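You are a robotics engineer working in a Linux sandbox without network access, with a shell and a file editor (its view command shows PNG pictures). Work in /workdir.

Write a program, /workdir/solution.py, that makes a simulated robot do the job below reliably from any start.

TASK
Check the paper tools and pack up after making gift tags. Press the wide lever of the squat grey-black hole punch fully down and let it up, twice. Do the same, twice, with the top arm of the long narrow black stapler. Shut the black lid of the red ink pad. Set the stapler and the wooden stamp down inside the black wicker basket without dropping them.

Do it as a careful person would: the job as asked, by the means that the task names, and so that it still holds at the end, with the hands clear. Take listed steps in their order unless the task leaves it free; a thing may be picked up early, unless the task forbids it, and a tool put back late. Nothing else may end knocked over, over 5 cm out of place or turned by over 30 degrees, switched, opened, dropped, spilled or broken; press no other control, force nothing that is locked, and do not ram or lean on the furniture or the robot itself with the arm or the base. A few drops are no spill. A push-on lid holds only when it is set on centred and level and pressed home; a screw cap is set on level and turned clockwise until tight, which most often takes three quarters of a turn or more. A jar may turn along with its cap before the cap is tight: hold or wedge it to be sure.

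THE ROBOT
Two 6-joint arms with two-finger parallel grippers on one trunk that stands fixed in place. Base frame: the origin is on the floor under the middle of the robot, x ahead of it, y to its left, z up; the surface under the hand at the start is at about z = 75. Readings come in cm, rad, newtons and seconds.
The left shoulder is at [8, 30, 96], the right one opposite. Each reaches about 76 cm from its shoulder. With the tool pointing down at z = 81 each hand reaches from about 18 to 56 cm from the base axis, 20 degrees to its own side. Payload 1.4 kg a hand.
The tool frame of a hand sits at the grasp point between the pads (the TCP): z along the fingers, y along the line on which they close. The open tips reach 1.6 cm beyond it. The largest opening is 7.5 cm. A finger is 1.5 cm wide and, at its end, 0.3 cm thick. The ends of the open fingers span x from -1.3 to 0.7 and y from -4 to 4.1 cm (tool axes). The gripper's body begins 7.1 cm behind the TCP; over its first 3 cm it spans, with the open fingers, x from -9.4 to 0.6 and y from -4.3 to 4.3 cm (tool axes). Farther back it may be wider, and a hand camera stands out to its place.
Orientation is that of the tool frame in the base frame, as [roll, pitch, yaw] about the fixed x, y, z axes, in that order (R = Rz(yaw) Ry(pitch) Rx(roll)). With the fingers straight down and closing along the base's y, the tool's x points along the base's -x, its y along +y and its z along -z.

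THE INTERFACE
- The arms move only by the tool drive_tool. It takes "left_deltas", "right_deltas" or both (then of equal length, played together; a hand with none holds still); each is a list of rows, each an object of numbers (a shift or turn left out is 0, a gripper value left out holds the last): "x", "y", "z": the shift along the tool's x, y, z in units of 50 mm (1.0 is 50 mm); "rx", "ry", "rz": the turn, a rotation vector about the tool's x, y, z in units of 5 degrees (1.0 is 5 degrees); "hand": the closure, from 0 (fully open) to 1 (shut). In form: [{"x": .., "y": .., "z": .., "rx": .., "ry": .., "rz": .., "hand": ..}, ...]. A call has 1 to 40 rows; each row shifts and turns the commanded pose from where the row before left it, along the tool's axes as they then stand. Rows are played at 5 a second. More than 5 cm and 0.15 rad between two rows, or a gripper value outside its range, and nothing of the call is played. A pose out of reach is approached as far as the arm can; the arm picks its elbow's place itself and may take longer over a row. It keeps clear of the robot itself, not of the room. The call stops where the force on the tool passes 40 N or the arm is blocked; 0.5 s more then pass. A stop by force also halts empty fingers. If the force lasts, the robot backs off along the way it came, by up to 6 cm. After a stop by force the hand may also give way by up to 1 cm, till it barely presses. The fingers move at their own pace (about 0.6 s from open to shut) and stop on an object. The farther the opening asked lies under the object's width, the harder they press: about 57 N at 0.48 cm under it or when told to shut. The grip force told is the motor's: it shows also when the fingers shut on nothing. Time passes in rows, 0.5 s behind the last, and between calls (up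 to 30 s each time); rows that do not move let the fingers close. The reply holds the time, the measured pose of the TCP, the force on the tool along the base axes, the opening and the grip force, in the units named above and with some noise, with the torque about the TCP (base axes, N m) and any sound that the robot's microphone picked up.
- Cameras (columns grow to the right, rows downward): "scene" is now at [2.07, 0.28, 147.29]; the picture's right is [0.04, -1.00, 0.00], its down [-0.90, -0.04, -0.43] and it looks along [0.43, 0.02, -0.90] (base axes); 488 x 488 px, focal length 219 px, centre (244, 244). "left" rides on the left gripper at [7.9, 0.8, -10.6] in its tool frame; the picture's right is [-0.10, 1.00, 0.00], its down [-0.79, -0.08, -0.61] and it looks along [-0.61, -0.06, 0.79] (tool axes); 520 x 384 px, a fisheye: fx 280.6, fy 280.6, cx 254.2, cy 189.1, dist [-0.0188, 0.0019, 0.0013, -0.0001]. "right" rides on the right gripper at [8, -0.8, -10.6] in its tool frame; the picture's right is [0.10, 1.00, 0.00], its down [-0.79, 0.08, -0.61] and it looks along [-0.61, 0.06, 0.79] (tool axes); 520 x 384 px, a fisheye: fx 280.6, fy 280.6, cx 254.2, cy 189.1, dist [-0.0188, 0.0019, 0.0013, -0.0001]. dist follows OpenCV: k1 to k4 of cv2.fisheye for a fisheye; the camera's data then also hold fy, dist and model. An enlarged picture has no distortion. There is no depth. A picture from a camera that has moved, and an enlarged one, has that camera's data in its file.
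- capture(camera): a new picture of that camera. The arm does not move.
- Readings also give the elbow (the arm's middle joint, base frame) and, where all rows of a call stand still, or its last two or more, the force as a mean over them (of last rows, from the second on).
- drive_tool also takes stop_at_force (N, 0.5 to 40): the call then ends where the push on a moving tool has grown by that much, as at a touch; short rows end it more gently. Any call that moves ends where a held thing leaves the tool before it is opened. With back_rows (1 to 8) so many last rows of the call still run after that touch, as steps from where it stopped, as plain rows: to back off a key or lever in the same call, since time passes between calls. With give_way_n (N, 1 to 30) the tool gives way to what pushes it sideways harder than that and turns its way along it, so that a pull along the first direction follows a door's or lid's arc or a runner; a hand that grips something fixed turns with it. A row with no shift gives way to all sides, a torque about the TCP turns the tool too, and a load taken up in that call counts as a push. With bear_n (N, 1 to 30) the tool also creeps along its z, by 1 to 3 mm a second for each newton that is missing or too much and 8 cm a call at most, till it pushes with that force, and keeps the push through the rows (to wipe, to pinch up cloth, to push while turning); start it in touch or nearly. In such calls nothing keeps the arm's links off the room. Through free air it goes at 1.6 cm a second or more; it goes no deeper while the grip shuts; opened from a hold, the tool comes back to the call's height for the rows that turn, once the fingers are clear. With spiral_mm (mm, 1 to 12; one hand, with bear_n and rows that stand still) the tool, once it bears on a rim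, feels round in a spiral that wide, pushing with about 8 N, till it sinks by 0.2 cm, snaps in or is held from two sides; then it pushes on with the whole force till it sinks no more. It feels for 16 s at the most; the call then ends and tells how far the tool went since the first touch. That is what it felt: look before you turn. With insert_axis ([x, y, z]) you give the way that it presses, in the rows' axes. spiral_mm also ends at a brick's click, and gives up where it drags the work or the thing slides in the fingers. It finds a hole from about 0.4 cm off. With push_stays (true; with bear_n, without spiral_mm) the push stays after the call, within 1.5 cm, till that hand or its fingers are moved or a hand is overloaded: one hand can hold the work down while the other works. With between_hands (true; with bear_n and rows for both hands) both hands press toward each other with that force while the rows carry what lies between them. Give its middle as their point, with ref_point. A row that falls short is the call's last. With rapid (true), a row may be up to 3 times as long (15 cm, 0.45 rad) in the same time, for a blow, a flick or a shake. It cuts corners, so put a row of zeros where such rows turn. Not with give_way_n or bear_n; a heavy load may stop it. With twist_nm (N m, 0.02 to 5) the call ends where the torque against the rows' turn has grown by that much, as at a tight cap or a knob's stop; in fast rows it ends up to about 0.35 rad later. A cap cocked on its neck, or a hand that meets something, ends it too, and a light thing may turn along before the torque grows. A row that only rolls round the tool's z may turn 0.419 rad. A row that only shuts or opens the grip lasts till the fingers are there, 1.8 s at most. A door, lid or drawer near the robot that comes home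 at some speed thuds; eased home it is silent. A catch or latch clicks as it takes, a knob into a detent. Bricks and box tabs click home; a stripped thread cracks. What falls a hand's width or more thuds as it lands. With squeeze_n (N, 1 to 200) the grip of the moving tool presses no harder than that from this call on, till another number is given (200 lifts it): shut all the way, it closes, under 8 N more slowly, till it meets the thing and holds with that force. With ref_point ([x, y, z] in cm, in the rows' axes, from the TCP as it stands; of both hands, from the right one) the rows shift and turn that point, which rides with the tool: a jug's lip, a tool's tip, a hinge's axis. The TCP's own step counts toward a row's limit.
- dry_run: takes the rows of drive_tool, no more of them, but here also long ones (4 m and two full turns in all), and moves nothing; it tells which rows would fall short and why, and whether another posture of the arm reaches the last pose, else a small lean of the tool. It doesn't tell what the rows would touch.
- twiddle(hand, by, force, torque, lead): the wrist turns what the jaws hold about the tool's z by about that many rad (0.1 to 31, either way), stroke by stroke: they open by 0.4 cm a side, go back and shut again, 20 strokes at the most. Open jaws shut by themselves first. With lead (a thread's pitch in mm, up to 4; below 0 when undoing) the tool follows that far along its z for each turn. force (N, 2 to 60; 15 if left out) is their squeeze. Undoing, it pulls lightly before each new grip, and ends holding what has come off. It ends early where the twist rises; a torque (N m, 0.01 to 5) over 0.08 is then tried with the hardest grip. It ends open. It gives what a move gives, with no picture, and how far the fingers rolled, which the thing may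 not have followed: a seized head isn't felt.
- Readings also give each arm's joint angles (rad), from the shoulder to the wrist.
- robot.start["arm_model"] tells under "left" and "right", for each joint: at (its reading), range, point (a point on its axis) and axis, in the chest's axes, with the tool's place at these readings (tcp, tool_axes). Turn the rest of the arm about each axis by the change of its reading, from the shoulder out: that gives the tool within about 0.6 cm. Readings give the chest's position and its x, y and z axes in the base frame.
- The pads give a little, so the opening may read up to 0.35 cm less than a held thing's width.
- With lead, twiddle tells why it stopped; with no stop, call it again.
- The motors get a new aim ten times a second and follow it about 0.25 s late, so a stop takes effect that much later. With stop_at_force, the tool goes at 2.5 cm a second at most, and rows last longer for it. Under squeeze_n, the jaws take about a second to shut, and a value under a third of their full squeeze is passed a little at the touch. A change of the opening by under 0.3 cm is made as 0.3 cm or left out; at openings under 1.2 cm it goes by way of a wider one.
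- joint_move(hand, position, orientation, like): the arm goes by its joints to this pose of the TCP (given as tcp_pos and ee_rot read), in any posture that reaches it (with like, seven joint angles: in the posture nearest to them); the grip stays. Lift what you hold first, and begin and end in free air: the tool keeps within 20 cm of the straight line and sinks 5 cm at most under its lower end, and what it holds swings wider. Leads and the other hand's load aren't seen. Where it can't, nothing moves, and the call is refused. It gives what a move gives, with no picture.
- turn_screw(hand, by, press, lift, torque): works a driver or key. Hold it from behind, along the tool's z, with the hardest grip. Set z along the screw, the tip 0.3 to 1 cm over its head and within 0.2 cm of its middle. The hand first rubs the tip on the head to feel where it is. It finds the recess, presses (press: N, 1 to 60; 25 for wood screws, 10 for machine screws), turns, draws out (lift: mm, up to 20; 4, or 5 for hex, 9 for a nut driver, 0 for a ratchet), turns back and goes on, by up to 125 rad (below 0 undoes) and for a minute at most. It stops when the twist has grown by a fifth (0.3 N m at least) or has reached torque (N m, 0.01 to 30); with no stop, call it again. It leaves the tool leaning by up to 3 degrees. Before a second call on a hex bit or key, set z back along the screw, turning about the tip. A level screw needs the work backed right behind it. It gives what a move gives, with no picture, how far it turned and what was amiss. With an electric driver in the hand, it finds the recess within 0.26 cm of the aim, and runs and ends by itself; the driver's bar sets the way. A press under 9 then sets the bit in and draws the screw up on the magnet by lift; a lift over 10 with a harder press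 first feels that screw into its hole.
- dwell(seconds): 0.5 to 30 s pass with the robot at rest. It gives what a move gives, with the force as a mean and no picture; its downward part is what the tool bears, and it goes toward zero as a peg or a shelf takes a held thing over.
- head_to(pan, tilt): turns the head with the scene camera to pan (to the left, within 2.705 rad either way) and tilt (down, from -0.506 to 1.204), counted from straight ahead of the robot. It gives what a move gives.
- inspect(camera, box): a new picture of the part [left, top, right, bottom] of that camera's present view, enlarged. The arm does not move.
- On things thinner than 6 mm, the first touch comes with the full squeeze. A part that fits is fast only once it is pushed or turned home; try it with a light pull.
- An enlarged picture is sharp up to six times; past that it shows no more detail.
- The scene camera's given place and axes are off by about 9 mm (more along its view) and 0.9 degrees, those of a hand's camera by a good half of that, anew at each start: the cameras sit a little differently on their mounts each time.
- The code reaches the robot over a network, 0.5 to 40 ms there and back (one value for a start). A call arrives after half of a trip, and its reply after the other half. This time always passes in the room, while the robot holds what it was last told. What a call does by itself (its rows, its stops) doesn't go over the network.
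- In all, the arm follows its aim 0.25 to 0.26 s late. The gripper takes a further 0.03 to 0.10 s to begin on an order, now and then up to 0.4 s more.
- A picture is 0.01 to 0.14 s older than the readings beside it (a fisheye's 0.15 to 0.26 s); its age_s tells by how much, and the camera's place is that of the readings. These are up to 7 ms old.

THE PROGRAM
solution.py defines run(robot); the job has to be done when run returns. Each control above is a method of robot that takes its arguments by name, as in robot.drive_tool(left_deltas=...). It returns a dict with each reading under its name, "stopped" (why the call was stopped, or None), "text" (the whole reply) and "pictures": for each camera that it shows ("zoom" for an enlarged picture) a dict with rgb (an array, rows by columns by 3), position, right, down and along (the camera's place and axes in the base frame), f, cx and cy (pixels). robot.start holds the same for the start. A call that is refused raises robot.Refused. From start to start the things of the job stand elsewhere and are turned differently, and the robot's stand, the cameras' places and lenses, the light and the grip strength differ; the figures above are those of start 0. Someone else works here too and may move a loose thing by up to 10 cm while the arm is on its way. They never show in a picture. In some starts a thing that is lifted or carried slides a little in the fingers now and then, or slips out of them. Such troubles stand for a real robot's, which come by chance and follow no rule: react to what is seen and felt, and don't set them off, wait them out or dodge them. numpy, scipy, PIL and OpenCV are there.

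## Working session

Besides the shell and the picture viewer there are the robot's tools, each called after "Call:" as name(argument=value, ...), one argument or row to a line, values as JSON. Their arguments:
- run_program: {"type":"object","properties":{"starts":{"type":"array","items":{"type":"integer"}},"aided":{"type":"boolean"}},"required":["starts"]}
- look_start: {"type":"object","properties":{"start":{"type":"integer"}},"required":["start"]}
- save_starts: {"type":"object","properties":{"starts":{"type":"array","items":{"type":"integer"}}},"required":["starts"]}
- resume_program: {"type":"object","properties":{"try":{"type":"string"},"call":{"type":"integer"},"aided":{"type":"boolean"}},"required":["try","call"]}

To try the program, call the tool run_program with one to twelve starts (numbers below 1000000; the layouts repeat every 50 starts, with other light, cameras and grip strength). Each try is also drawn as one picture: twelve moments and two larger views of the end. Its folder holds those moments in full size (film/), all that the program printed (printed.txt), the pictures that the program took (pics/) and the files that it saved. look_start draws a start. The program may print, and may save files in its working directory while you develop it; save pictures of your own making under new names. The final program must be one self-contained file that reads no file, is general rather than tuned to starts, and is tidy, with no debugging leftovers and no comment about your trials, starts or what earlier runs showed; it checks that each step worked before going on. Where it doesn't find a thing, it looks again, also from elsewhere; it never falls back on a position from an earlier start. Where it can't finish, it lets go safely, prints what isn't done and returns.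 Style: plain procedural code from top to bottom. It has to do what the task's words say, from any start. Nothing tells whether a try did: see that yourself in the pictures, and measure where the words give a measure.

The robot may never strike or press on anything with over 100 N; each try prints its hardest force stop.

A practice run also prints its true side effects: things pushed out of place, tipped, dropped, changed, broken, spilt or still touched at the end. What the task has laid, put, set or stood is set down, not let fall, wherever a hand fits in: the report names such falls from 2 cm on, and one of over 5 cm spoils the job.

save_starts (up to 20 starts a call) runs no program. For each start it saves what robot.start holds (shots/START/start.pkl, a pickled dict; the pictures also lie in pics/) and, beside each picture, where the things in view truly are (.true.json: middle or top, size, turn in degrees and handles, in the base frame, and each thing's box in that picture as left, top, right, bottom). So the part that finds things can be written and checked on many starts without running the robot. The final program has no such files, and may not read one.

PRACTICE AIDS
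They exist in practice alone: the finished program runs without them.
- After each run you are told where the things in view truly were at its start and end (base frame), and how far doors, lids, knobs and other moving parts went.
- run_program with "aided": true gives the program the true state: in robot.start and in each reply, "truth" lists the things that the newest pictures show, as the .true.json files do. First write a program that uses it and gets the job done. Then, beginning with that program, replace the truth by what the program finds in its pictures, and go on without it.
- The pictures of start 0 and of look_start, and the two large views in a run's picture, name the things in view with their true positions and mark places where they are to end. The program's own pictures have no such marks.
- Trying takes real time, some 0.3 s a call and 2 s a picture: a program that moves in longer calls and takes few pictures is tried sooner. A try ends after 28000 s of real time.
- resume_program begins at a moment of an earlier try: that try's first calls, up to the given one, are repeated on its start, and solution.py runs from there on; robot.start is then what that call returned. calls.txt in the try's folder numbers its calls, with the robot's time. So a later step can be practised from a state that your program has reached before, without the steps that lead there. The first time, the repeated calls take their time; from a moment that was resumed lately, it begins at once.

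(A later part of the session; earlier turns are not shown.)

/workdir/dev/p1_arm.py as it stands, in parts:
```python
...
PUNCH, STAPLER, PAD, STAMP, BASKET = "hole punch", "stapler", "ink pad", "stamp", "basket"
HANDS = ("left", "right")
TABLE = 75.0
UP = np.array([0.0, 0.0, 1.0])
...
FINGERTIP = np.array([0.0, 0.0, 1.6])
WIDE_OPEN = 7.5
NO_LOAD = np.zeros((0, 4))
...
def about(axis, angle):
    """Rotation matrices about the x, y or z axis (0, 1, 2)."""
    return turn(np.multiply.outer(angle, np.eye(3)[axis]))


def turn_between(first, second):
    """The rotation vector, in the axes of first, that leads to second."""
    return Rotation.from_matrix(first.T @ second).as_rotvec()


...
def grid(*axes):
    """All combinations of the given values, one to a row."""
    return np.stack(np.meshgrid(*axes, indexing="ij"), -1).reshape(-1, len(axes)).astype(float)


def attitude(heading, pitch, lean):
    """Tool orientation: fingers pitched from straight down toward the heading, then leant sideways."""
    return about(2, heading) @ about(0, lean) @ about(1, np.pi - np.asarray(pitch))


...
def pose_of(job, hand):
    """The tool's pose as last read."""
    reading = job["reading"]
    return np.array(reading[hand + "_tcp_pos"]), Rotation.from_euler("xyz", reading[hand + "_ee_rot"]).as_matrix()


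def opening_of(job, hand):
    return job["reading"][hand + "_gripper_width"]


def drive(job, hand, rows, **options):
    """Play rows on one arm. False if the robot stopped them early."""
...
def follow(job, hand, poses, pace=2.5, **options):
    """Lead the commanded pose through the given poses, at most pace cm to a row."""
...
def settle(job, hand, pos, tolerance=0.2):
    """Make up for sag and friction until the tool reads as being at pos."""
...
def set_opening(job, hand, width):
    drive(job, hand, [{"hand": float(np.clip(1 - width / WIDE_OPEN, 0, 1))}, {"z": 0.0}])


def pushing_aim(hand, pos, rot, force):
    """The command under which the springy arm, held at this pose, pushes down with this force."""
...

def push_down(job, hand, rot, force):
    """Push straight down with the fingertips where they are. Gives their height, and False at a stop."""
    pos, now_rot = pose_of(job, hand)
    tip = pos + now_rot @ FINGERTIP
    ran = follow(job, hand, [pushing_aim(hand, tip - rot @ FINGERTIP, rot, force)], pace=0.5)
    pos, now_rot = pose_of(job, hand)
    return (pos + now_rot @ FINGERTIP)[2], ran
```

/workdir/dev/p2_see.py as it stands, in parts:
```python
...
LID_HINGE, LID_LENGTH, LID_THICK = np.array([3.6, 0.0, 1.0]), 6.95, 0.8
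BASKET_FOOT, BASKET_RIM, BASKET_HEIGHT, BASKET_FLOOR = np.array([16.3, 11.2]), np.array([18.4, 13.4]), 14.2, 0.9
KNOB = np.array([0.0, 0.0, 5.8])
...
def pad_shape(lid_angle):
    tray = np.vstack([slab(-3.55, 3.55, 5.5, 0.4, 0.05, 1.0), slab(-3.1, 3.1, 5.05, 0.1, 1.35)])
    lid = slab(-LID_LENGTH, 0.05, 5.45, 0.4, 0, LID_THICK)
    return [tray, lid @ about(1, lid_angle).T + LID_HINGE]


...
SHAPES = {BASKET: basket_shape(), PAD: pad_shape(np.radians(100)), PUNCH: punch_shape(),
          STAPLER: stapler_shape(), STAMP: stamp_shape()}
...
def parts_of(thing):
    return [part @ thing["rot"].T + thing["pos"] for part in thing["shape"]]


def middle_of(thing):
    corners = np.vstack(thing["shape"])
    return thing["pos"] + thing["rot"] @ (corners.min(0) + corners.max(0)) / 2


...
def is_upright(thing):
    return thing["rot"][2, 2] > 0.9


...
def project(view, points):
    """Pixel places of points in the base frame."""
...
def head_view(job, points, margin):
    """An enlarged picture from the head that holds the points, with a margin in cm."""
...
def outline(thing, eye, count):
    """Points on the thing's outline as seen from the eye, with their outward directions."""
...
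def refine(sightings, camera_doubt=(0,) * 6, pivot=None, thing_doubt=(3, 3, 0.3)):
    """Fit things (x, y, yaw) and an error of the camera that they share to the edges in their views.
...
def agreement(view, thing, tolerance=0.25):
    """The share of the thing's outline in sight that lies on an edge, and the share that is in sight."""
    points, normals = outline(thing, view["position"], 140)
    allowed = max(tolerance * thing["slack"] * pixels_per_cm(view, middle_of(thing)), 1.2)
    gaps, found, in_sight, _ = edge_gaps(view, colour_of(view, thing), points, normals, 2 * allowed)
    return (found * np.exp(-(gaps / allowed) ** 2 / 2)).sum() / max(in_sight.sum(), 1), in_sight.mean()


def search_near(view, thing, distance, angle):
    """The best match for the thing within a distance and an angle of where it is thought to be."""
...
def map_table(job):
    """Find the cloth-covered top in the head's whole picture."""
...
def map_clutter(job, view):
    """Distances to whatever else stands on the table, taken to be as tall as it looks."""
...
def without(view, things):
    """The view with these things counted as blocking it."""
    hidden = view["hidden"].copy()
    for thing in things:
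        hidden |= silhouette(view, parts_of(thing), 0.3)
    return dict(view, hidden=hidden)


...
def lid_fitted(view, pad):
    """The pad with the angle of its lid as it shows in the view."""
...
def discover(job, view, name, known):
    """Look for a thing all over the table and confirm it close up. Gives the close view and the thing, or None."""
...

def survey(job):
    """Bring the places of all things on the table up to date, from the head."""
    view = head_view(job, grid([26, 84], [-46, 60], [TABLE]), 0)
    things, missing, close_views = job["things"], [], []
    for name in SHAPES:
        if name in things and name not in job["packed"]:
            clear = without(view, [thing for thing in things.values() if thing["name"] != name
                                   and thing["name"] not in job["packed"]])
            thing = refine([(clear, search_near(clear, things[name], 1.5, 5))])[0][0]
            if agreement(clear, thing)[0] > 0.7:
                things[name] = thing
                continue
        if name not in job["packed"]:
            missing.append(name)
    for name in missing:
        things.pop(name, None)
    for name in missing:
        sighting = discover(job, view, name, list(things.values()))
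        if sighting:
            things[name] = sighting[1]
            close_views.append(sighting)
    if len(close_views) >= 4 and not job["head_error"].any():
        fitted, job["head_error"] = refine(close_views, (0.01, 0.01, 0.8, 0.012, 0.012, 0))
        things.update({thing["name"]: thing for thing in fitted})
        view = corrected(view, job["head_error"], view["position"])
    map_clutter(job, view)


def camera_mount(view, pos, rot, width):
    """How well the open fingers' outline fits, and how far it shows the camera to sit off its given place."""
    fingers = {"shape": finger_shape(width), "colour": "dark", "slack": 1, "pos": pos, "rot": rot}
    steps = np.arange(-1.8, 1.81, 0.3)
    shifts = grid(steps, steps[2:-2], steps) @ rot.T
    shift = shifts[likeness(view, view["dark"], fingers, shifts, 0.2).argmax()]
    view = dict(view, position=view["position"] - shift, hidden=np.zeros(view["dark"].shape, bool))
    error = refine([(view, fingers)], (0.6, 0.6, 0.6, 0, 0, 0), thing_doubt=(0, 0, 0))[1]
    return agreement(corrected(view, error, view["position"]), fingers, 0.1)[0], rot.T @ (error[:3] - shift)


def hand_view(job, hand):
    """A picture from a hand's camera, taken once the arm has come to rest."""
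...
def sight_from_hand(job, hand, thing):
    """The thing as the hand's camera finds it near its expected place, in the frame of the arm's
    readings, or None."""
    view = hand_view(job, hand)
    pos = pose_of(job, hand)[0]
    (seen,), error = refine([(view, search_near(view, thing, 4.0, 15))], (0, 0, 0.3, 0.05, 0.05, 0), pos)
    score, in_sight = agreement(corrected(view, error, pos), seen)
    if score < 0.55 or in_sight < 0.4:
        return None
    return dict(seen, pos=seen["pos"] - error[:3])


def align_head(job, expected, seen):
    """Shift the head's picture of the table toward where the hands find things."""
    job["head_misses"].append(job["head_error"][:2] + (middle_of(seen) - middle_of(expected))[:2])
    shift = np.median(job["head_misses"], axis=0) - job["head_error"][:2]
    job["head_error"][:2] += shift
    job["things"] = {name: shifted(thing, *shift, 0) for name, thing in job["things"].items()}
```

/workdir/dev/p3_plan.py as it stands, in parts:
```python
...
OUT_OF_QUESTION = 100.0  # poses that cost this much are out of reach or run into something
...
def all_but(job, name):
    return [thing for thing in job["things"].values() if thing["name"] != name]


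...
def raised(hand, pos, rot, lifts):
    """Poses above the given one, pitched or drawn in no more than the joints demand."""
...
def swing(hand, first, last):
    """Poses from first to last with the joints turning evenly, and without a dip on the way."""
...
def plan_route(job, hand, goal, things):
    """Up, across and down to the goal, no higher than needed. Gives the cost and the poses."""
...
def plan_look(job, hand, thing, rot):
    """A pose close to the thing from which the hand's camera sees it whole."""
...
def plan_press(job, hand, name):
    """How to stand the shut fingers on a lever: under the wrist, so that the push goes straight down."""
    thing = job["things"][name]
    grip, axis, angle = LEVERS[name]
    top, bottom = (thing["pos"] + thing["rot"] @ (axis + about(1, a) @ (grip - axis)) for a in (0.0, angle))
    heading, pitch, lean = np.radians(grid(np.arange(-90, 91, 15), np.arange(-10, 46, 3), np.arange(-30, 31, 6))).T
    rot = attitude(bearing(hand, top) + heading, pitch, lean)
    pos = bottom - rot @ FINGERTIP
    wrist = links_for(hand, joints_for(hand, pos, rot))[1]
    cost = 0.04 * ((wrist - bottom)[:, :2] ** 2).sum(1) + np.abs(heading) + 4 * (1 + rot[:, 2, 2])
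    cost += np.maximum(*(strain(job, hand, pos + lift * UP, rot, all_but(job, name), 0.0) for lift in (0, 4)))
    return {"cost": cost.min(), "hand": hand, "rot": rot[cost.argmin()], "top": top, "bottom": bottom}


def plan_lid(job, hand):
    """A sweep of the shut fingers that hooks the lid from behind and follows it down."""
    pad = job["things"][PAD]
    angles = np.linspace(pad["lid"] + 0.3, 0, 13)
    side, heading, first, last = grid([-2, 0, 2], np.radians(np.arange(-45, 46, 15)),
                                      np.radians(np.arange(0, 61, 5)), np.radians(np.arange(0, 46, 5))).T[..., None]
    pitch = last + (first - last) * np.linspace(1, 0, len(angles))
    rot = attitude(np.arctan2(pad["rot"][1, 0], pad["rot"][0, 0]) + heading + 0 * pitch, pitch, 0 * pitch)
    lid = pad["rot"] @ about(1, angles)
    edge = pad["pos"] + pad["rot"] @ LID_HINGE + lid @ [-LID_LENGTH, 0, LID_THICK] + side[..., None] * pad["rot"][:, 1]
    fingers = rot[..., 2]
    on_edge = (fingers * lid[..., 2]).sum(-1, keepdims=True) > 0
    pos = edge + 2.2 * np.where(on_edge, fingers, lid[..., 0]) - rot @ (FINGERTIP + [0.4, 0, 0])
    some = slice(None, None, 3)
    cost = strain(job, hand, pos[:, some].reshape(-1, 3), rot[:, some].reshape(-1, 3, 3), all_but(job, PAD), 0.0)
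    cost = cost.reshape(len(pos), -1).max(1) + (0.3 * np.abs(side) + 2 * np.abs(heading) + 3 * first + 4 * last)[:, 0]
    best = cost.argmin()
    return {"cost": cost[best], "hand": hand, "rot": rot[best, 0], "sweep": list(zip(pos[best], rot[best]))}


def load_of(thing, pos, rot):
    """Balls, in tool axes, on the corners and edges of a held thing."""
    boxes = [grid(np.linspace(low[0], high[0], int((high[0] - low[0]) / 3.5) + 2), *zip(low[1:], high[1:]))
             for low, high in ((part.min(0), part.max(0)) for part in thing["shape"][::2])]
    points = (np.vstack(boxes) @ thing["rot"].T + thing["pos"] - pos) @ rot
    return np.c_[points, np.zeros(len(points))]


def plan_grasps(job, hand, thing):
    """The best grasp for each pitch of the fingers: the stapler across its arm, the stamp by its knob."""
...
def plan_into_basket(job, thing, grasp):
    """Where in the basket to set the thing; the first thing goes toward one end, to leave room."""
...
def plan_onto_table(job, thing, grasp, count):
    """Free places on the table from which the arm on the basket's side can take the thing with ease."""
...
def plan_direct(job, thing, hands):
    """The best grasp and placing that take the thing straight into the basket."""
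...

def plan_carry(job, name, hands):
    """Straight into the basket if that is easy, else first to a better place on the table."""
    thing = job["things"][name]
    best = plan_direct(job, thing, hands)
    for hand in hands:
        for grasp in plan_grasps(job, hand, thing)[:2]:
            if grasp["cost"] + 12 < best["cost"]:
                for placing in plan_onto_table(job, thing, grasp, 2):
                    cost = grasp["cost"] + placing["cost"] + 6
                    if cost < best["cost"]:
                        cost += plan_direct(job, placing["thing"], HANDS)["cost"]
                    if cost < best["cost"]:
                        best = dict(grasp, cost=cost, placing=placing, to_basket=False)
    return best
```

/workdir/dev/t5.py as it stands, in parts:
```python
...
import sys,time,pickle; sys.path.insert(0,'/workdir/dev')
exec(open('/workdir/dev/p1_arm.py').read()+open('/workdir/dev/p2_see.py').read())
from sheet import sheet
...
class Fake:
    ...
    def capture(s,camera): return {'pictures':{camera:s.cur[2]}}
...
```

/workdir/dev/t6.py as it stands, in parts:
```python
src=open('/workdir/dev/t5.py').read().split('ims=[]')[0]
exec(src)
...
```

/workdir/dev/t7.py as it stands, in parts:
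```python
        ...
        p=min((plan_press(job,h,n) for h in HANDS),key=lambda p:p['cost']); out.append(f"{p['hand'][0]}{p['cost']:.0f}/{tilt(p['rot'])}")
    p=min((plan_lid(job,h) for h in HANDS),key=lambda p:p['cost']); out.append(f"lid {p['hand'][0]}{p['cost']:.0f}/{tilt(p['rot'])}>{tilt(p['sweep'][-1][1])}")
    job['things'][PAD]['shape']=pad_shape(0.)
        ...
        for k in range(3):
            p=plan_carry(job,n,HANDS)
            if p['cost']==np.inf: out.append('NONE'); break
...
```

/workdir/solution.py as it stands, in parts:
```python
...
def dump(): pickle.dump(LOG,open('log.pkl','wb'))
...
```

```bash
cd /workdir; python3 - <<'EOF'
s=open('dev/p2_see.py').read()
a=s.index('def survey(job)'); b=s.index('def camera_mount')
s=s[:a]+'''def locate(job, names):
    """Bring the places of these things up to date, from the head; those not found are forgotten.
    Gives the view of the table."""
    view = head_view(job, grid([26, 84], [-46, 60], [TABLE]), 0)
    things, close_views = job["things"], []
    for name in [name for name in names if name in things]:
        before = things.pop(name)
        clear = without(view, on_table(job))
        thing = refine([(clear, search_near(clear, before, 1.5, 5))])[0][0]
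        if agreement(clear, thing)[0] > 0.7:
            things[name] = thing
    for name in [name for name in names if name not in things]:
        sighting = discover(job, view, name, on_table(job))
        if sighting:
            things[name] = sighting[1]
            close_views.append(sighting)
    if len(close_views) >= 4 and not job["head_error"].any():
        fitted, job["head_error"] = refine(close_views, (0.01, 0.01, 0.8, 0.012, 0.012, 0))
        things.update({thing["name"]: thing for thing in fitted})
        view = corrected(view, job["head_error"], view["position"])
    for name, (pos, rot, length) in job["packed"].items() if BASKET in things else ():
        axes = things[BASKET]["rot"] @ about(2, np.pi * (things[BASKET]["rot"][:, 0] @ length < 0))
        things[name] = dict(things[name], pos=things[BASKET]["pos"] + axes @ pos, rot=axes @ rot)
    return view


def on_table(job):
    return [thing for name, thing in job["things"].items() if name not in job["packed"]]


def note_packed(job, thing):
    """Remember how a thing lies in the basket, so that it can be moved along with it."""
    basket = job["things"][BASKET]
    job["things"][thing["name"]] = thing
    job["packed"][thing["name"]] = ((thing["pos"] - basket["pos"]) @ basket["rot"], basket["rot"].T @ thing["rot"],
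                                    basket["rot"][:, 0])


'''+s[b:]
s=s.replace('''    if score < 0.55 or in_sight < 0.4:
        return None
    return dict(seen, pos=seen["pos"] - error[:3])
''','''    return seen if score > 0.55 and in_sight > 0.4 else None
''')
open('dev/p2_see.py','w').write(s)
s=open('dev/p1_arm.py').read()
a=s.index('def push_down')
s=s[:a]+'''def tip_height(job, hand):
    pos, rot = pose_of(job, hand)
    return (pos + rot @ FINGERTIP)[2]
'''
open('dev/p1_arm.py','w').write(s)
s=open('dev/p3_plan.py').read()
s=s.replace('def plan_lid(job, hand):','def plan_lid(job, hand, name):').replace('    pad = job["things"][PAD]\n    angles','    pad = job["things"][name]\n    angles').replace('all_but(job, PAD), 0.0)','all_but(job, name), 0.0)')
a=s.index('def plan_carry')
s=s[:a]+'''def plan_carry(job, hand, name):
    """Straight into the basket if that is easy, else first to a better place on the table."""
    thing = job["things"][name]
    best = plan_direct(job, thing, [hand])
    for grasp in plan_grasps(job, hand, thing)[:2]:
        if grasp["cost"] + 12 < best["cost"]:
            for placing in plan_onto_table(job, thing, grasp, 2):
                cost = grasp["cost"] + placing["cost"] + 6
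                if cost < best["cost"]:
                    cost += plan_direct(job, placing["thing"], HANDS)["cost"]
                if cost < best["cost"]:
                    best = dict(grasp, cost=cost, placing=placing, to_basket=False)
    return best
'''
open('dev/p3_plan.py','w').write(s)
s=open('dev/t7.py').read()
s=s.replace("plan_lid(job,h)","plan_lid(job,h,PAD)").replace("p=plan_carry(job,n,HANDS)","p=min((plan_carry(job,h,n) for h in HANDS),key=lambda p:p['cost'])")
open('dev/t7.py','w').write(s)
s=open('dev/t5.py').read()
s=s.replace("survey(job)","map_clutter(job,locate(job,list(SHAPES)))")
open('dev/t5.py','w').write(s)
EOF
cat > dev/p4_job.py <<'EOF'

# ---------------------------------------------------------------- getting about

def travel(job, hand, goal, ignoring=None):
    """Take the tool to a pose, round or over what is in the way. False if it was stopped."""
    return follow(job, hand, plan_route(job, hand, goal, all_but(job, ignoring))[1])


def rise(job, hand, height):
    return follow(job, hand, zip(*raised(hand, *job["aim"][hand], np.linspace(0, height, 6)[1:])), pace=1.5)


def resting_pose(hand):
    """High up and to the side, out of the head's view of the table."""
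    side = 1 if hand == "left" else -1
    return np.array([29.0, side * 49.0, TABLE + 26]), attitude(side * np.radians(40), np.radians(12), 0.0)


def withdraw(job):
    for hand in HANDS:
        for _ in range(3):
            if np.linalg.norm(pose_of(job, hand)[0] - resting_pose(hand)[0]) < 4:
                break
            if not travel(job, hand, resting_pose(hand)):
                rise(job, hand, 5)


def aim_head(job, pan, tilt):
    job["reading"] = job["robot"].head_to(pan=pan, tilt=tilt)
    job["head_picture"] = job["robot"].capture(camera="scene")["pictures"]["scene"]


def get_ready(job):
    """Lift both hands clear of everything, swing them aside, and find the table."""
    for hand in HANDS:
        pos, rot = resting_pose(hand)
        rise(job, hand, max(pos[2] - job["aim"][hand][0][2], 0.1))
        follow(job, hand, zip(*swing(hand, job["aim"][hand], (pos, rot))))
        set_opening(job, hand, WIDE_OPEN)
        hand_view(job, hand)
    aim_head(job, *HEAD_POSES[0])
    map_table(job)


def survey(job, *needed):
    """Take the hands out of the way and look over the table, with the head turned other ways
    if a needed thing doesn't show. True if all of them were found."""
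    withdraw(job)
    for head_pose in HEAD_POSES[1:] + HEAD_POSES[:1]:
        map_clutter(job, locate(job, [name for name in SHAPES if name not in job["packed"]]))
        if all(name in job["things"] for name in needed):
            return True
        aim_head(job, *head_pose)
    return False


def approach(job, name, planner):
    """Plan the work on a thing, bring the better placed hand close, and plan again from what
    its camera sees. Gives the plan, or None if the thing isn't there or can't be reached."""
    plan = min((planner(job, hand, name) for hand in HANDS), key=lambda plan: plan["cost"])
    for looks_left in (2, 1, 0):
        if plan["cost"] >= OUT_OF_QUESTION:
            return None
        hand, expected, look_rot = plan["hand"], job["things"][name], plan["rot"]
        set_opening(job, hand, WIDE_OPEN)
        if not travel(job, hand, plan_look(job, hand, expected, look_rot)):
            return None
        seen = sight_from_hand(job, hand, expected)
        if seen is None:
            return None
        miss = np.linalg.norm(middle_of(seen) - middle_of(expected))
        if looks_left == 2 and (miss < 2 or not job["head_misses"]):
            align_head(job, expected, seen)
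        job["things"][name] = seen
        plan = planner(job, hand, name)
        if plan["cost"] < OUT_OF_QUESTION and (
                not looks_left or miss < 2 and np.linalg.norm(turn_between(look_rot, plan["rot"])) < 0.45):
            return plan
    return None


# ---------------------------------------------------------------- the levers and the lid

def press_once(job, plan):
    """Press a lever until more force no longer sinks it, and let it up. True if it went right down."""
    hand, rot = plan["hand"], plan["rot"]
    top, bottom = plan["top"] - rot @ FINGERTIP, plan["bottom"] - rot @ FINGERTIP
    settle(job, hand, top + 1.5 * UP)
    lag = (job["aim"][hand][0] - pose_of(job, hand)[0]) * [0.5, 0.5, 0]
    follow(job, hand, [(top + lag, rot)], pace=0.5)
    height, down = np.inf, False
    for force in (12, 20, 27, 33, 38, 43):
        ran = follow(job, hand, [pushing_aim(hand, bottom + lag, rot, force)], pace=0.5)
        before, height = height, tip_height(job, hand) - plan["bottom"][2]
        down = -1.4 < height < 0.4 and (not ran or force > 30 and before - height < 0.25)
        if down or not ran or height < -1.4:
            break
    follow(job, hand, [(bottom + lag, rot), (top + lag + 2.2 * UP, rot)], pace=0.6)
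    return down


def work_lever(job, name):
    """Press a lever fully down and let it up, twice."""
    presses = 0
    for _ in range(5):
        plan = survey(job, name) and approach(job, name, plan_press)
        if plan:
            hand, rot = plan["hand"], plan["rot"]
            set_opening(job, hand, 0.0)
            if travel(job, hand, (plan["top"] - rot @ FINGERTIP + 2 * UP, rot)):
                while presses < 2 and press_once(job, plan):
                    presses += 1
        if presses == 2:
            return True
    return False


def sweep_lid(job, plan):
    """Draw the lid down with the shut fingers and press it home."""
    hand, sweep = plan["hand"], plan["sweep"]
    set_opening(job, hand, 0.0)
    pos, rot = sweep[0]
    if not travel(job, hand, (pos + 4 * UP, rot)):
        return
    settle(job, hand, pos + 4 * UP, 0.3)
    lag = (job["aim"][hand][0] - pose_of(job, hand)[0]) * [0.5, 0.5, 0.5]
    if follow(job, hand, [(pos + lag, rot) for pos, rot in sweep], pace=0.6):
        pos, rot = sweep[-1]
        follow(job, hand, [pushing_aim(hand, pos + lag, rot, 18)], pace=0.5)
        follow(job, hand, [(pos + lag, rot)], pace=0.6)
    rise(job, hand, 4)
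    job["things"][PAD] = dict(job["things"][PAD], shape=pad_shape(0.0), lid=0.0)


def shut_lid(job, name):
    swept = False
    for _ in range(5):
        if survey(job, name):
            pad = job["things"][name]
            pad = job["things"][name] = lid_fitted(
                without(head_view(job, np.vstack(parts_of(pad)), 6.0), all_but(job, name)), pad)
            if swept and pad["lid"] < 0.1:
                return True
            plan = approach(job, name, plan_lid)
            if plan:
                sweep_lid(job, plan)
                swept = True
    return False


# ---------------------------------------------------------------- packing

def holding(job, plan):
    return abs(opening_of(job, plan["hand"]) - plan["width"]) < 0.9


def let_go(job, hand):
    """Open the fingers a little and take them up and away."""
    set_opening(job, hand, min(opening_of(job, hand) + 2.4, WIDE_OPEN))
    job["load"][hand] = NO_LOAD
    pos, rot = job["aim"][hand]
    follow(job, hand, [(pos - 1.5 * rot[:, 2] + 2.5 * UP, rot)], pace=0.8)


def pick_up(job, name, plan):
    """Grip the thing and lift it a little. Gives the thing as it stood and the grasp as made, or None."""
    hand, pos, rot = plan["hand"], plan["pos"], plan["rot"]
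    set_opening(job, hand, plan["opening"])
    ready = pos - 3.5 * rot[:, 2] + 1.0 * UP
    if not travel(job, hand, (ready, rot)):
        return None
    settle(job, hand, ready)
    lag = job["aim"][hand][0] - pose_of(job, hand)[0]
    if follow(job, hand, [(pos + 0.6 * lag, rot)], pace=0.7):
        settle(job, hand, pos)
        drive(job, hand, [{"hand": 1.0}, {"z": 0.0}, {"z": 0.0}], squeeze_n=SQUEEZE[name])
        if holding(job, plan):
            grasp = dict(plan, pos=pose_of(job, hand)[0], rot=pose_of(job, hand)[1])
            job["load"][hand] = load_of(job["things"][name], grasp["pos"], grasp["rot"])
            if follow(job, hand, [(job["aim"][hand][0] + 3.5 * UP, rot)], pace=0.7) and holding(job, plan):
                return job["things"].pop(name), grasp
    let_go(job, hand)
    return None


def set_down(job, plan, placing):
    """Lower the held thing until it bears on what is under it. True if it does and is still held."""
    hand, pos, rot = plan["hand"], placing["pos"], placing["rot"]
    settle(job, hand, pos + 2.5 * UP, 0.3)
    height = np.inf
    for _ in range(4):
        aim = job["aim"][hand][0]
        follow(job, hand, [(np.r_[aim[:2], pos[2] - 1.6], rot)], pace=0.4, stop_at_force=7)
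        before, height = height, pose_of(job, hand)[0][2] - pos[2]
        if height < 0.3 or before - height < 0.15:
            break
    return holding(job, plan)


def carry(job, name, plan):
    """Move the thing as planned. Afterwards the hand is empty."""
    hand, lifted = plan["hand"], pick_up(job, name, plan)
    if not lifted:
        return
    thing, grasp = lifted
    to_basket = plan["to_basket"]
    placing = plan_into_basket(job, thing, grasp) if to_basket else plan_onto_table(job, thing, grasp, 2)[0]
    if to_basket:
        over = raised(hand, placing["pos"], placing["rot"], np.array([BASKET_HEIGHT + 4]))
        travel(job, hand, (over[0][0], over[1][0]))
        locate(job, [BASKET])
        placing = plan_into_basket(job, thing, grasp)
    if holding(job, plan) and travel(job, hand, (placing["pos"] + 3 * UP, placing["rot"])) and set_down(job, plan, placing):
        if to_basket:
            note_packed(job, placing["thing"])
        else:
            job["things"][name] = placing["thing"]
    let_go(job, hand)


def pack(job, name):
    for _ in range(7):
        plan = survey(job, name, BASKET) and approach(job, name, plan_carry)
        if plan:
            carry(job, name, plan)
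        if name in job["packed"]:
            return True
    return False


# ---------------------------------------------------------------- the job

HEAD_POSES = [(0.15, 0.95), (0.4, 0.9), (-0.2, 1.0)]
SQUEEZE = {STAPLER: 200, STAMP: 200}


def run(robot):
    job = {"robot": robot, "reading": robot.start, "things": {}, "packed": {},
           "load": {hand: NO_LOAD for hand in HANDS}, "mount": {hand: (0.2, np.zeros(3)) for hand in HANDS},
           "head_error": np.zeros(6), "head_misses": []}
    job["aim"] = {hand: pose_of(job, hand) for hand in HANDS}
    steps = [("press the hole punch twice", work_lever, PUNCH), ("press the stapler twice", work_lever, STAPLER),
             ("shut the ink pad", shut_lid, PAD), ("set the stapler in the basket", pack, STAPLER),
             ("set the stamp in the basket", pack, STAMP)]
    get_ready(job)
    while steps and steps[0][1](job, steps[0][2]):
        steps.pop(0)
    withdraw(job)
    print("Not done: " + "; ".join(step[0] for step in steps) if steps else "All done.")
EOF
cat > dev/hook.py <<'EOF'

# ======== DEV HOOK
import pickle, time
TN={PUNCH:('hole punch',-90),STAPLER:('stapler',0),PAD:('ink pad',90),STAMP:('boo stamp',0),BASKET:('boo basket',0)}
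D={'T':{},'log':[],'views':[],'job':None}
def say(*a):
    t=D['job']['reading'].get('t',0) if D['job'] else 0
    D['log'].append(f'{t:5.0f} '+' '.join(str(x) for x in a))
def rr(v,n=1): return np.round(np.asarray(v,float),n).tolist()
def terr(th):
    if th is None: return 'None'
    t=D['T'].get(TN[th['name']][0])
    y=np.degrees(np.arctan2(th['rot'][1,0],th['rot'][0,0]))
    if not t: return f"{th['name'][-5:]}@{rr(th['pos'][:2])}{y:.0f}"
    y=(y-t['yaw']-TN[th['name']][1]+180)%360-180
    if th['name'] in(STAMP,BASKET): y=(y+90)%180-90
    return f"{th['name'][-5:]}{rr(th['pos'][:2]-t['centre'][:2])}{y:.0f}"+('' if is_upright(th) else 'LYING')
def now(k): return D['T'].get(k,{}).get('now')
class Spy:
    def __init__(s,r): s.r=r; s.start=r.start; s.Refused=r.Refused; s.n=0; s.note(r.start)
    def note(s,o):
        for t in o.get('truth') or []:
            old=D['T'].get(t['name'])
            if old and 'size' in t and (np.linalg.norm(np.array(old['centre'])-t['centre'])>0.5 or abs(old.get('tilt',0)-t.get('tilt',0))>5) and not any(len(l) for l in D['job']['load'].values()):
                say('  MOVED',t['name'],old['centre'],old['yaw'],'->',t['centre'],t['yaw'],'tilt',t.get('tilt'),'call',s.n)
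            D['T'][t['name']]=t
    def __getattr__(s,k):
        def f(**a):
            o=getattr(s.r,k)(**a); s.n+=1; s.note(o); D['n']=s.n
            if o.get('stopped'): say('  STOP',s.n,str(o['stopped'])[:110])
            for l in o.get('text','').split('\n'):
                if any(w in l.lower() for w in('sound','heard','click','thud')): say('  SND',s.n,l[:100])
            return o
        return f
def wrap(name,after=None,before=None):
    f=globals()[name]
    def g(*a,**k):
        if before: before(*a,**k)
        r=f(*a,**k)
        if after: after(r,*a,**k)
        return r
    globals()[name]=g
def tilt(rot): return int(np.degrees(np.arccos(-rot[2,2])))
def keep(tag,view,things):
    im=view['rgb'][...,::-1].copy(); im[view['hidden']]=im[view['hidden']]*.7+40
    for th,col in things:
        if th is not None:
            for q in project(view,outline(th,view['position'],140)[0]): cv2.circle(im,tuple(np.clip(q,-999,999).astype(int).tolist()),1,col,-1)
    cv2.imwrite(f"v{D['n']:03d}_{tag}.jpg",im)
wrap('get_ready',before=lambda job:D.update(job=job),after=lambda r,job:say('mount',{h:(round(m[0],2),rr(m[1])) for h,m in job['mount'].items()}))
wrap('locate',lambda r,job,names:(say('locate',D['n'],' '.join(terr(job['things'].get(n)) for n in names)),keep('head',r,[(t,(0,0,255)) for t in job['things'].values()])))
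wrap('hand_view',lambda r,job,h:D.update(hv=r,hvp=pose_of(job,h)))
wrap('agreement',lambda r,*a:D.update(ag=r))
_c=corrected
def corrected(*a):
    D['cv']=_c(*a); return D['cv']
def _s(r,job,h,th):
    say('sight',D['n'],h,terr(r),rr(D['ag'],2),'mount',round(job['mount'][h][0],2),rr(job['mount'][h][1])); keep('hand',D['cv'],[(th,(255,0,0)),(r,(0,0,255))])
    pickle.dump(({k:D['hv'][k] for k in D['hv'] if k not in('cloth','wood','solid','dark','red','weave')},D['hvp'],th),open(f"s{D['n']:03d}.pkl",'wb'))
wrap('sight_from_hand',_s)
wrap('approach',lambda r,job,n,p:say('plan',D['n'],n,r and (r['hand'],round(r['cost'],1),tilt(r['rot']),r.get('to_basket',''))))
wrap('plan_route',lambda r,job,h,*a:say('  ROUTE',D['n'],h,round(r[0],1)) if r[0]>30 else None)
def _t(r,job,h):
    D.setdefault('pp',[]).append((round(r-TABLE,2),rr(job['reading'][h+'_ft_force'],0),now('hole punch lever'),now('stapler arm')))
wrap('tip_height',_t)
wrap('press_once',lambda r,job,p:say('press',r,round(p['bottom'][2]-TABLE,2),D.pop('pp'),'up',now('hole punch lever'),now('stapler arm')))
wrap('sweep_lid',lambda r,job,p:say('lid',D['n'],now('ink pad lid'),D.pop('pp',None)))
wrap('lid_fitted',lambda r,*a:D.update(lid=r['lid']))
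wrap('pick_up',lambda r,job,n,p:say('pick',D['n'],n,bool(r),'w',opening_of(job,p['hand']),D['T'].get(TN[n][0],{}).get('centre'),D['T'].get(TN[n][0],{}).get('tilt')))
def _d(r,job,p,pl):
    t=D['T'].get(TN[pl['thing']['name']][0],{})
    say('down',D['n'],r,'cost',round(pl['cost'],1),'dz',rr(pose_of(job,p['hand'])[0]-pl['pos']),'F',rr(job['reading'][p['hand']+'_ft_force'],0),'w',opening_of(job,p['hand']),terr(pl['thing']),t.get('foot_top_z'),t.get('tilt'),now('stapler arm'))
wrap('set_down',_d)
_run=run
def run(robot):
    t0=time.time()
    try: _run(Spy(robot))
    finally:
        say('end calls',D.get('n'),'wall',int(time.time()-t0)); open('log.txt','w').write('\n'.join(D['log'])+'\n')
EOF
cat > dev/build.sh <<'EOF'
#!/bin/bash
cd /workdir/dev
for f in p1_arm p2_see p3_plan p4_job; do cat $f.py; [ $f != p4_job ] && echo; done > ../solution.py
[ "$1" = dev ] && cat hook.py >> ../solution.py
python3 -m py_compile ../solution.py && rm -rf ../__pycache__
EOF
chmod +x dev/build.sh; dev/build.sh dev
```

```text
(no output)
```

Call:
run_program(
  starts=[8],
  aided=true,
)

```text
start 8: the program ran to its end; ended at 293 s after 133 calls; force stops 0; side effects: none; picture: runs/010_start8/film.png
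truly, at the start (base frame, cm): hole punch lever middle [38.0, -10.0, 80.8], turned to -0.0 degrees (shut 0.0, open 16.0); stapler arm middle [35.0, 9.5, 79.1], turned to -0.0 degrees (shut 0.0, open 9.0); ink pad lid middle [56.9, -14.0, 79.4], turned to 100.0 degrees (shut 0.0, open 180.0); stapler middle [35.1, 9.4, 76.6], turned 155.0 degrees; boo basket middle [47.8, 41.9, 84.6], turned -153.0 degrees; boo stamp middle [56.7, 10.4, 78.6], turned 162.0 degrees; hole punch middle [37.0, -10.0, 76.9], turned 90.0 degrees; ink pad middle [52.0, -14.0, 75.7], turned -90.0 degrees; pouch of peanut butter cups middle [65.5, -32.5, 84.7], turned -112.0 degrees; tumbler lid middle [63.5, -51.5, 92.0], turned -80.0 degrees; halloween tumbler middle [63.5, -51.5, 83.6], turned -80.0 degrees; straw middle [55.8, -60.0, 75.4], turned -87.0 degrees; wooden gift tag middle [40.0, 70.0, 75.2], turned -90.0 degrees; pouch of crispy chocolates middle [80.0, -41.5, 84.5], turned -102.0 degrees; black bath bomb box middle [74.8, 5.2, 80.4], turned -79.0 degrees
truly, at the end (base frame, cm): hole punch lever middle [38.0, -10.0, 80.8], turned to -0.0 degrees (shut 0.0, open 16.0); stapler arm middle [50.4, 43.2, 79.7], turned to -0.0 degrees (shut 0.0, open 9.0); ink pad lid middle [51.9, -14.0, 76.7], turned to -0.0 degrees (shut 0.0, open 180.0); stapler middle [50.6, 43.2, 77.2], turned -174.0 degrees; boo basket middle [47.8, 41.9, 84.6], turned -153.0 degrees; boo stamp middle [39.3, 33.7, 79.2], turned 28.0 degrees; wooden gift tag middle [40.0, 70.0, 75.2], turned -90.0 degrees; tumbler lid middle [63.5, -51.5, 92.0], turned -80.0 degrees; straw middle [55.8, -60.0, 75.4], turned -87.0 degrees; halloween tumbler middle [63.5, -51.5, 83.6], turned -80.0 degrees; pouch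 of peanut butter cups middle [65.5, -32.5, 84.7], turned -112.0 degrees; wooden gift tag middle [60.0, 70.0, 75.2], turned -90.0 degrees
truly, parts that move: hole punch lever turns from 0 (shut) to 16 (open) degrees: -0 at the start, -0 to 16 on the way, -0 at the end; stapler arm turns from 0 (shut) to 9 (open) degrees: -0 at the start, -0 to 9 on the way, -0 at the end; ink pad lid turns from 0 (shut) to 180 (open) degrees: 100 at the start, -0 to 100 on the way, -0 at the end; bath bomb box flap turns from 0 (shut) to 150 (open) degrees: 0 at the start, 0 to 0 on the way, 0 at the end
All done.
```

```bash
cd /workdir; cat runs/010_start8/log.txt; ls runs/010_start8
```

```text
   18 mount {'left': (np.float64(0.26), [-0.3, -0.3, 0.1]), 'right': (np.float64(0.42), [-1.1, -0.3, 0.4])}
   18 locate 19 asket[-1.2, 0.3]0 k pad[-0.1, 0.1]1 punch[-0.3, -0.1]1 apler[-0.8, 0.2]1 stamp[-0.8, 0.4]1
   31 sight 23 right punch[-0.4, 0.0]0 [0.94, 0.86] mount 0.42 [-1.1, -0.3, 0.4]
   31 plan 23 hole punch ('right', np.float64(0.1), 8, '')
   43   SND 32 heard: thud
   52 press True 5.28 [(np.float64(6.08), [0.0, 1.0, 16.0], 7.0, -0.0), (np.float64(5.59), [-3.0, -0.0, 21.0], 11.3, -0.0), (np.float64(5.04), [-1.0, 1.0, 26.0], 15.0, -0.0), (np.float64(4.54), [1.0, 2.0, 29.0], 16.0, -0.0), (np.float64(4.48), [-1.0, 0.0, 34.0], 16.0, -0.0)] up -0.0 -0.0
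   61   SND 41 heard: thud
   71 press True 5.28 [(np.float64(6.07), [-4.0, -1.0, 15.0], 7.4, -0.0), (np.float64(5.56), [-2.0, 0.0, 22.0], 11.8, -0.0), (np.float64(4.99), [-1.0, 1.0, 26.0], 15.5, -0.0), (np.float64(4.52), [1.0, 2.0, 30.0], 16.0, -0.0), (np.float64(4.47), [0.0, 0.0, 33.0], 16.0, -0.0)] up -0.0 -0.0
   78 locate 46 asket[-1.2, 0.5]0 k pad[0.0, 0.1]2 punch[-0.4, 0.2]1 apler[-0.8, 0.4]1 stamp[-0.7, 0.6]7
   88 sight 50 left apler[-0.5, -1.0]-1 [0.98, 1.0] mount 0.48 [-0.5, -0.2, 0.3]
   88 plan 50 stapler ('left', np.float64(0.1), 8, '')
   99   SND 57 heard: thud
  109 press True 4.27 [(np.float64(5.06), [-2.0, 1.0, 15.0], -0.0, 4.9), (np.float64(4.49), [1.0, 1.0, 21.0], -0.0, 7.7), (np.float64(4.02), [0.0, -1.0, 26.0], -0.0, 9.0), (np.float64(3.56), [1.0, -1.0, 31.0], -0.0, 9.0), (np.float64(3.49), [1.0, -2.0, 34.0], -0.0, 9.0)] up -0.0 -0.0
  118   SND 67 heard: thud
  128 press True 4.27 [(np.float64(4.96), [-4.0, 3.0, 15.0], -0.0, 5.2), (np.float64(4.41), [-2.0, 1.0, 19.0], -0.0, 8.0), (np.float64(4.0), [1.0, -1.0, 25.0], -0.0, 9.0), (np.float64(3.55), [2.0, -2.0, 30.0], -0.0, 9.0), (np.float64(3.43), [2.0, -2.0, 34.0], -0.0, 9.0)] up -0.0 -0.0
  136 locate 73 asket[-1.1, -0.2]0 k pad[-0.0, -0.5]1 punch[-0.3, -0.5]1 apler[-0.6, -0.3]1 stamp[-0.6, -0.1]8
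  146 sight 78 right k pad[-0.2, 0.2]0 [0.84, 0.78] mount 0.42 [-1.1, -0.3, 0.4]
  146 plan 78 ink pad ('right', np.float64(1.7), 25, '')
  162   SND 85 heard: click
  170 lid 87 -0.0 None
  177 locate 89 asket[-1.2, 0.5]0 k pad[-0.5, 0.3]0 punch[-0.4, 0.2]1 apler[-0.8, 0.4]1 stamp[-0.7, 0.6]7
  177 locate 91 asket[-1.2, 0.5]0 k pad[-0.5, 0.4]0 punch[-0.4, 0.2]1 apler[-0.8, 0.4]1 stamp[-0.7, 0.6]7
  194 sight 95 left apler[-0.5, -1.1]-1 [0.97, 1.0] mount 0.48 [-0.5, -0.2, 0.3]
  194 plan 95 stapler ('left', np.float64(1.5), 15, True)
  205 pick 101 stapler True w 3.36 [34.3, 9.8, 78.8] 3
  213 locate 103 asket[-1.0, -0.2]0
  218   STOP 107 stopped in row 10 (left hand): the force on the tool changed by as much as was asked; the commanded pose now l
  221 down 107 True cost 1.3 dz [0.3, 0.1, -0.2] F [1.0, 1.0, 1.0] w 3.36 apler[-0.3, 0.3]-2 [75.6, 79.1] 1 -0.0
  222   MOVED wooden gift tag [90.5, 61.5, 75.2] -96.0 -> [40.0, 70.0, 75.2] -90.0 tilt 0 call 109
  222   MOVED wooden gift tag [40.0, 70.0, 75.2] -90.0 -> [60.0, 70.0, 75.2] -90.0 tilt 0 call 109
  224   MOVED wooden gift tag [60.0, 70.0, 75.2] -90.0 -> [40.0, 70.0, 75.2] -90.0 tilt 0 call 110
  228 locate 111 asket[-1.1, -0.2]0 k pad[-0.3, -0.4]0 punch[-0.3, -0.5]1 stamp[-0.5, -0.1]7
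  250 sight 116 left stamp[-0.1, -1.3]0 [0.84, 1.0] mount 0.54 [-0.4, -0.1, 0.3]
  250 plan 116 stamp ('left', np.float64(3.7), 14, True)
  263 pick 124 stamp True w 2.63 [56.4, 10.7, 81.4] 1
  279 locate 127 asket[-0.9, -0.9]0
  283   STOP 130 stopped in row 11 (left hand): the force on the tool changed by as much as was asked; the commanded pose now l
  286 down 130 True cost 2.8 dz [0.1, 0.0, -0.1] F [-0.0, 0.0, 1.0] w 2.62 stamp[-0.7, 1.0]0 [75.6, 83.4] 6 -0.0
  287   MOVED wooden gift tag [60.0, 70.0, 75.2] -90.0 -> [40.0, 70.0, 75.2] -90.0 tilt 0 call 132
  287   MOVED wooden gift tag [40.0, 70.0, 75.2] -90.0 -> [60.0, 70.0, 75.2] -90.0 tilt 0 call 132
  289   MOVED wooden gift tag [60.0, 70.0, 75.2] -90.0 -> [40.0, 70.0, 75.2] -90.0 tilt 0 call 133
  289   MOVED wooden gift tag [40.0, 70.0, 75.2] -90.0 -> [60.0, 70.0, 75.2] -90.0 tilt 0 call 133
  293 end calls 133 wall 260
calls.txt
film
film.png
log.txt
pics
printed.txt
s023.pkl
s050.pkl
s078.pkl
s095.pkl
s116.pkl
solution.py
v019_head.jpg
v023_hand.jpg
v046_head.jpg
v050_hand.jpg
v073_head.jpg
v078_hand.jpg
v089_head.jpg
v091_head.jpg
v095_hand.jpg
v103_head.jpg
v111_head.jpg
v116_hand.jpg
v127_head.jpg
```

View /workdir/runs/010_start8/film.png

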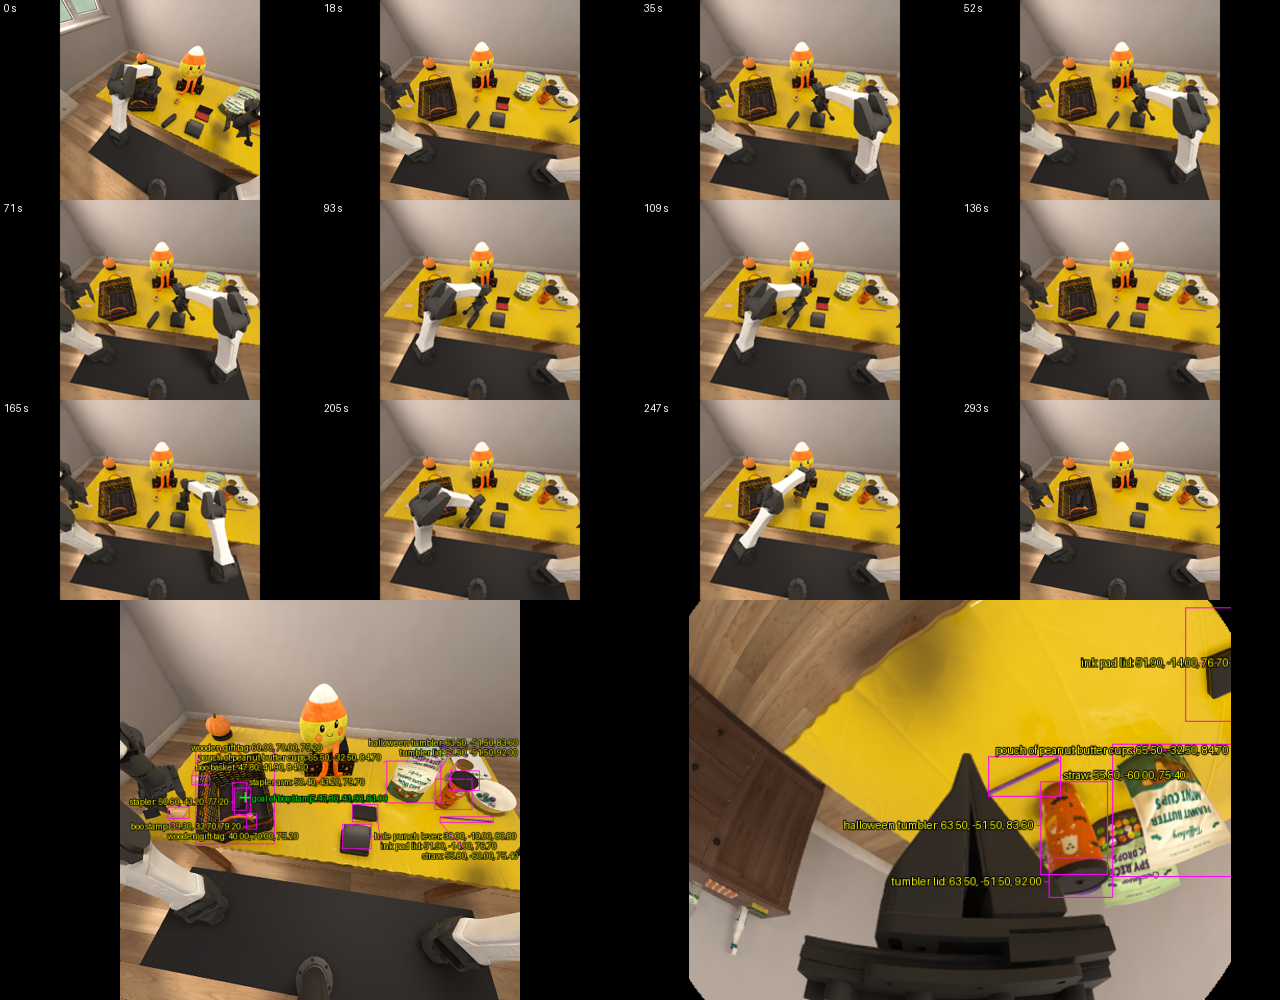

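```bash
cd /workdir; python3 - <<'EOF'
s=open('dev/hook.py').read()
s=s.replace("if old and 'size' in t and (","if old and 'size' in t and 'tag' not in t['name'] and (")
s=s.replace("D['log'].append(f'{t:5.0f} '+' '.join(str(x) for x in a))","D['log'].append((f'{t:.0f} '+' '.join(str(x) for x in a)).replace('np.float64','').replace(', ',',').replace('.0,',',').replace('.0]',']').replace(\"'\",''))")
s=s.replace("""D.setdefault('pp',[]).append((round(r-TABLE,2),rr(job['reading'][h+'_ft_force'],0),now('hole punch lever'),now('stapler arm')))""","""D.setdefault('pp',[]).append(f"{r-TABLE:.2f}/{job['reading'][h+'_ft_force'][2]:.0f}N/{max(now('hole punch lever') or 0,now('stapler arm') or 0)}")""")
s=s.replace("if o.get('stopped'): say('  STOP',s.n,str(o['stopped'])[:110])","if o.get('stopped') and 'as much as was asked' not in o['stopped']: say('  STOP',s.n,str(o['stopped'])[:230])")
s=s.replace("say('  SND',s.n,l[:100])","say('  SND',s.n,l[7:40])")
open('dev/hook.py','w').write(s)
EOF
sed -i 's/14.2, 0.9$/14.2, 0.6/' dev/p2_see.py; grep -n "BASKET_FLOOR =" dev/p2_see.py; dev/build.sh dev
```

```text
7:BASKET_FOOT, BASKET_RIM, BASKET_HEIGHT, BASKET_FLOOR = np.array([16.3, 11.2]), np.array([18.4, 13.4]), 14.2, 0.6
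```

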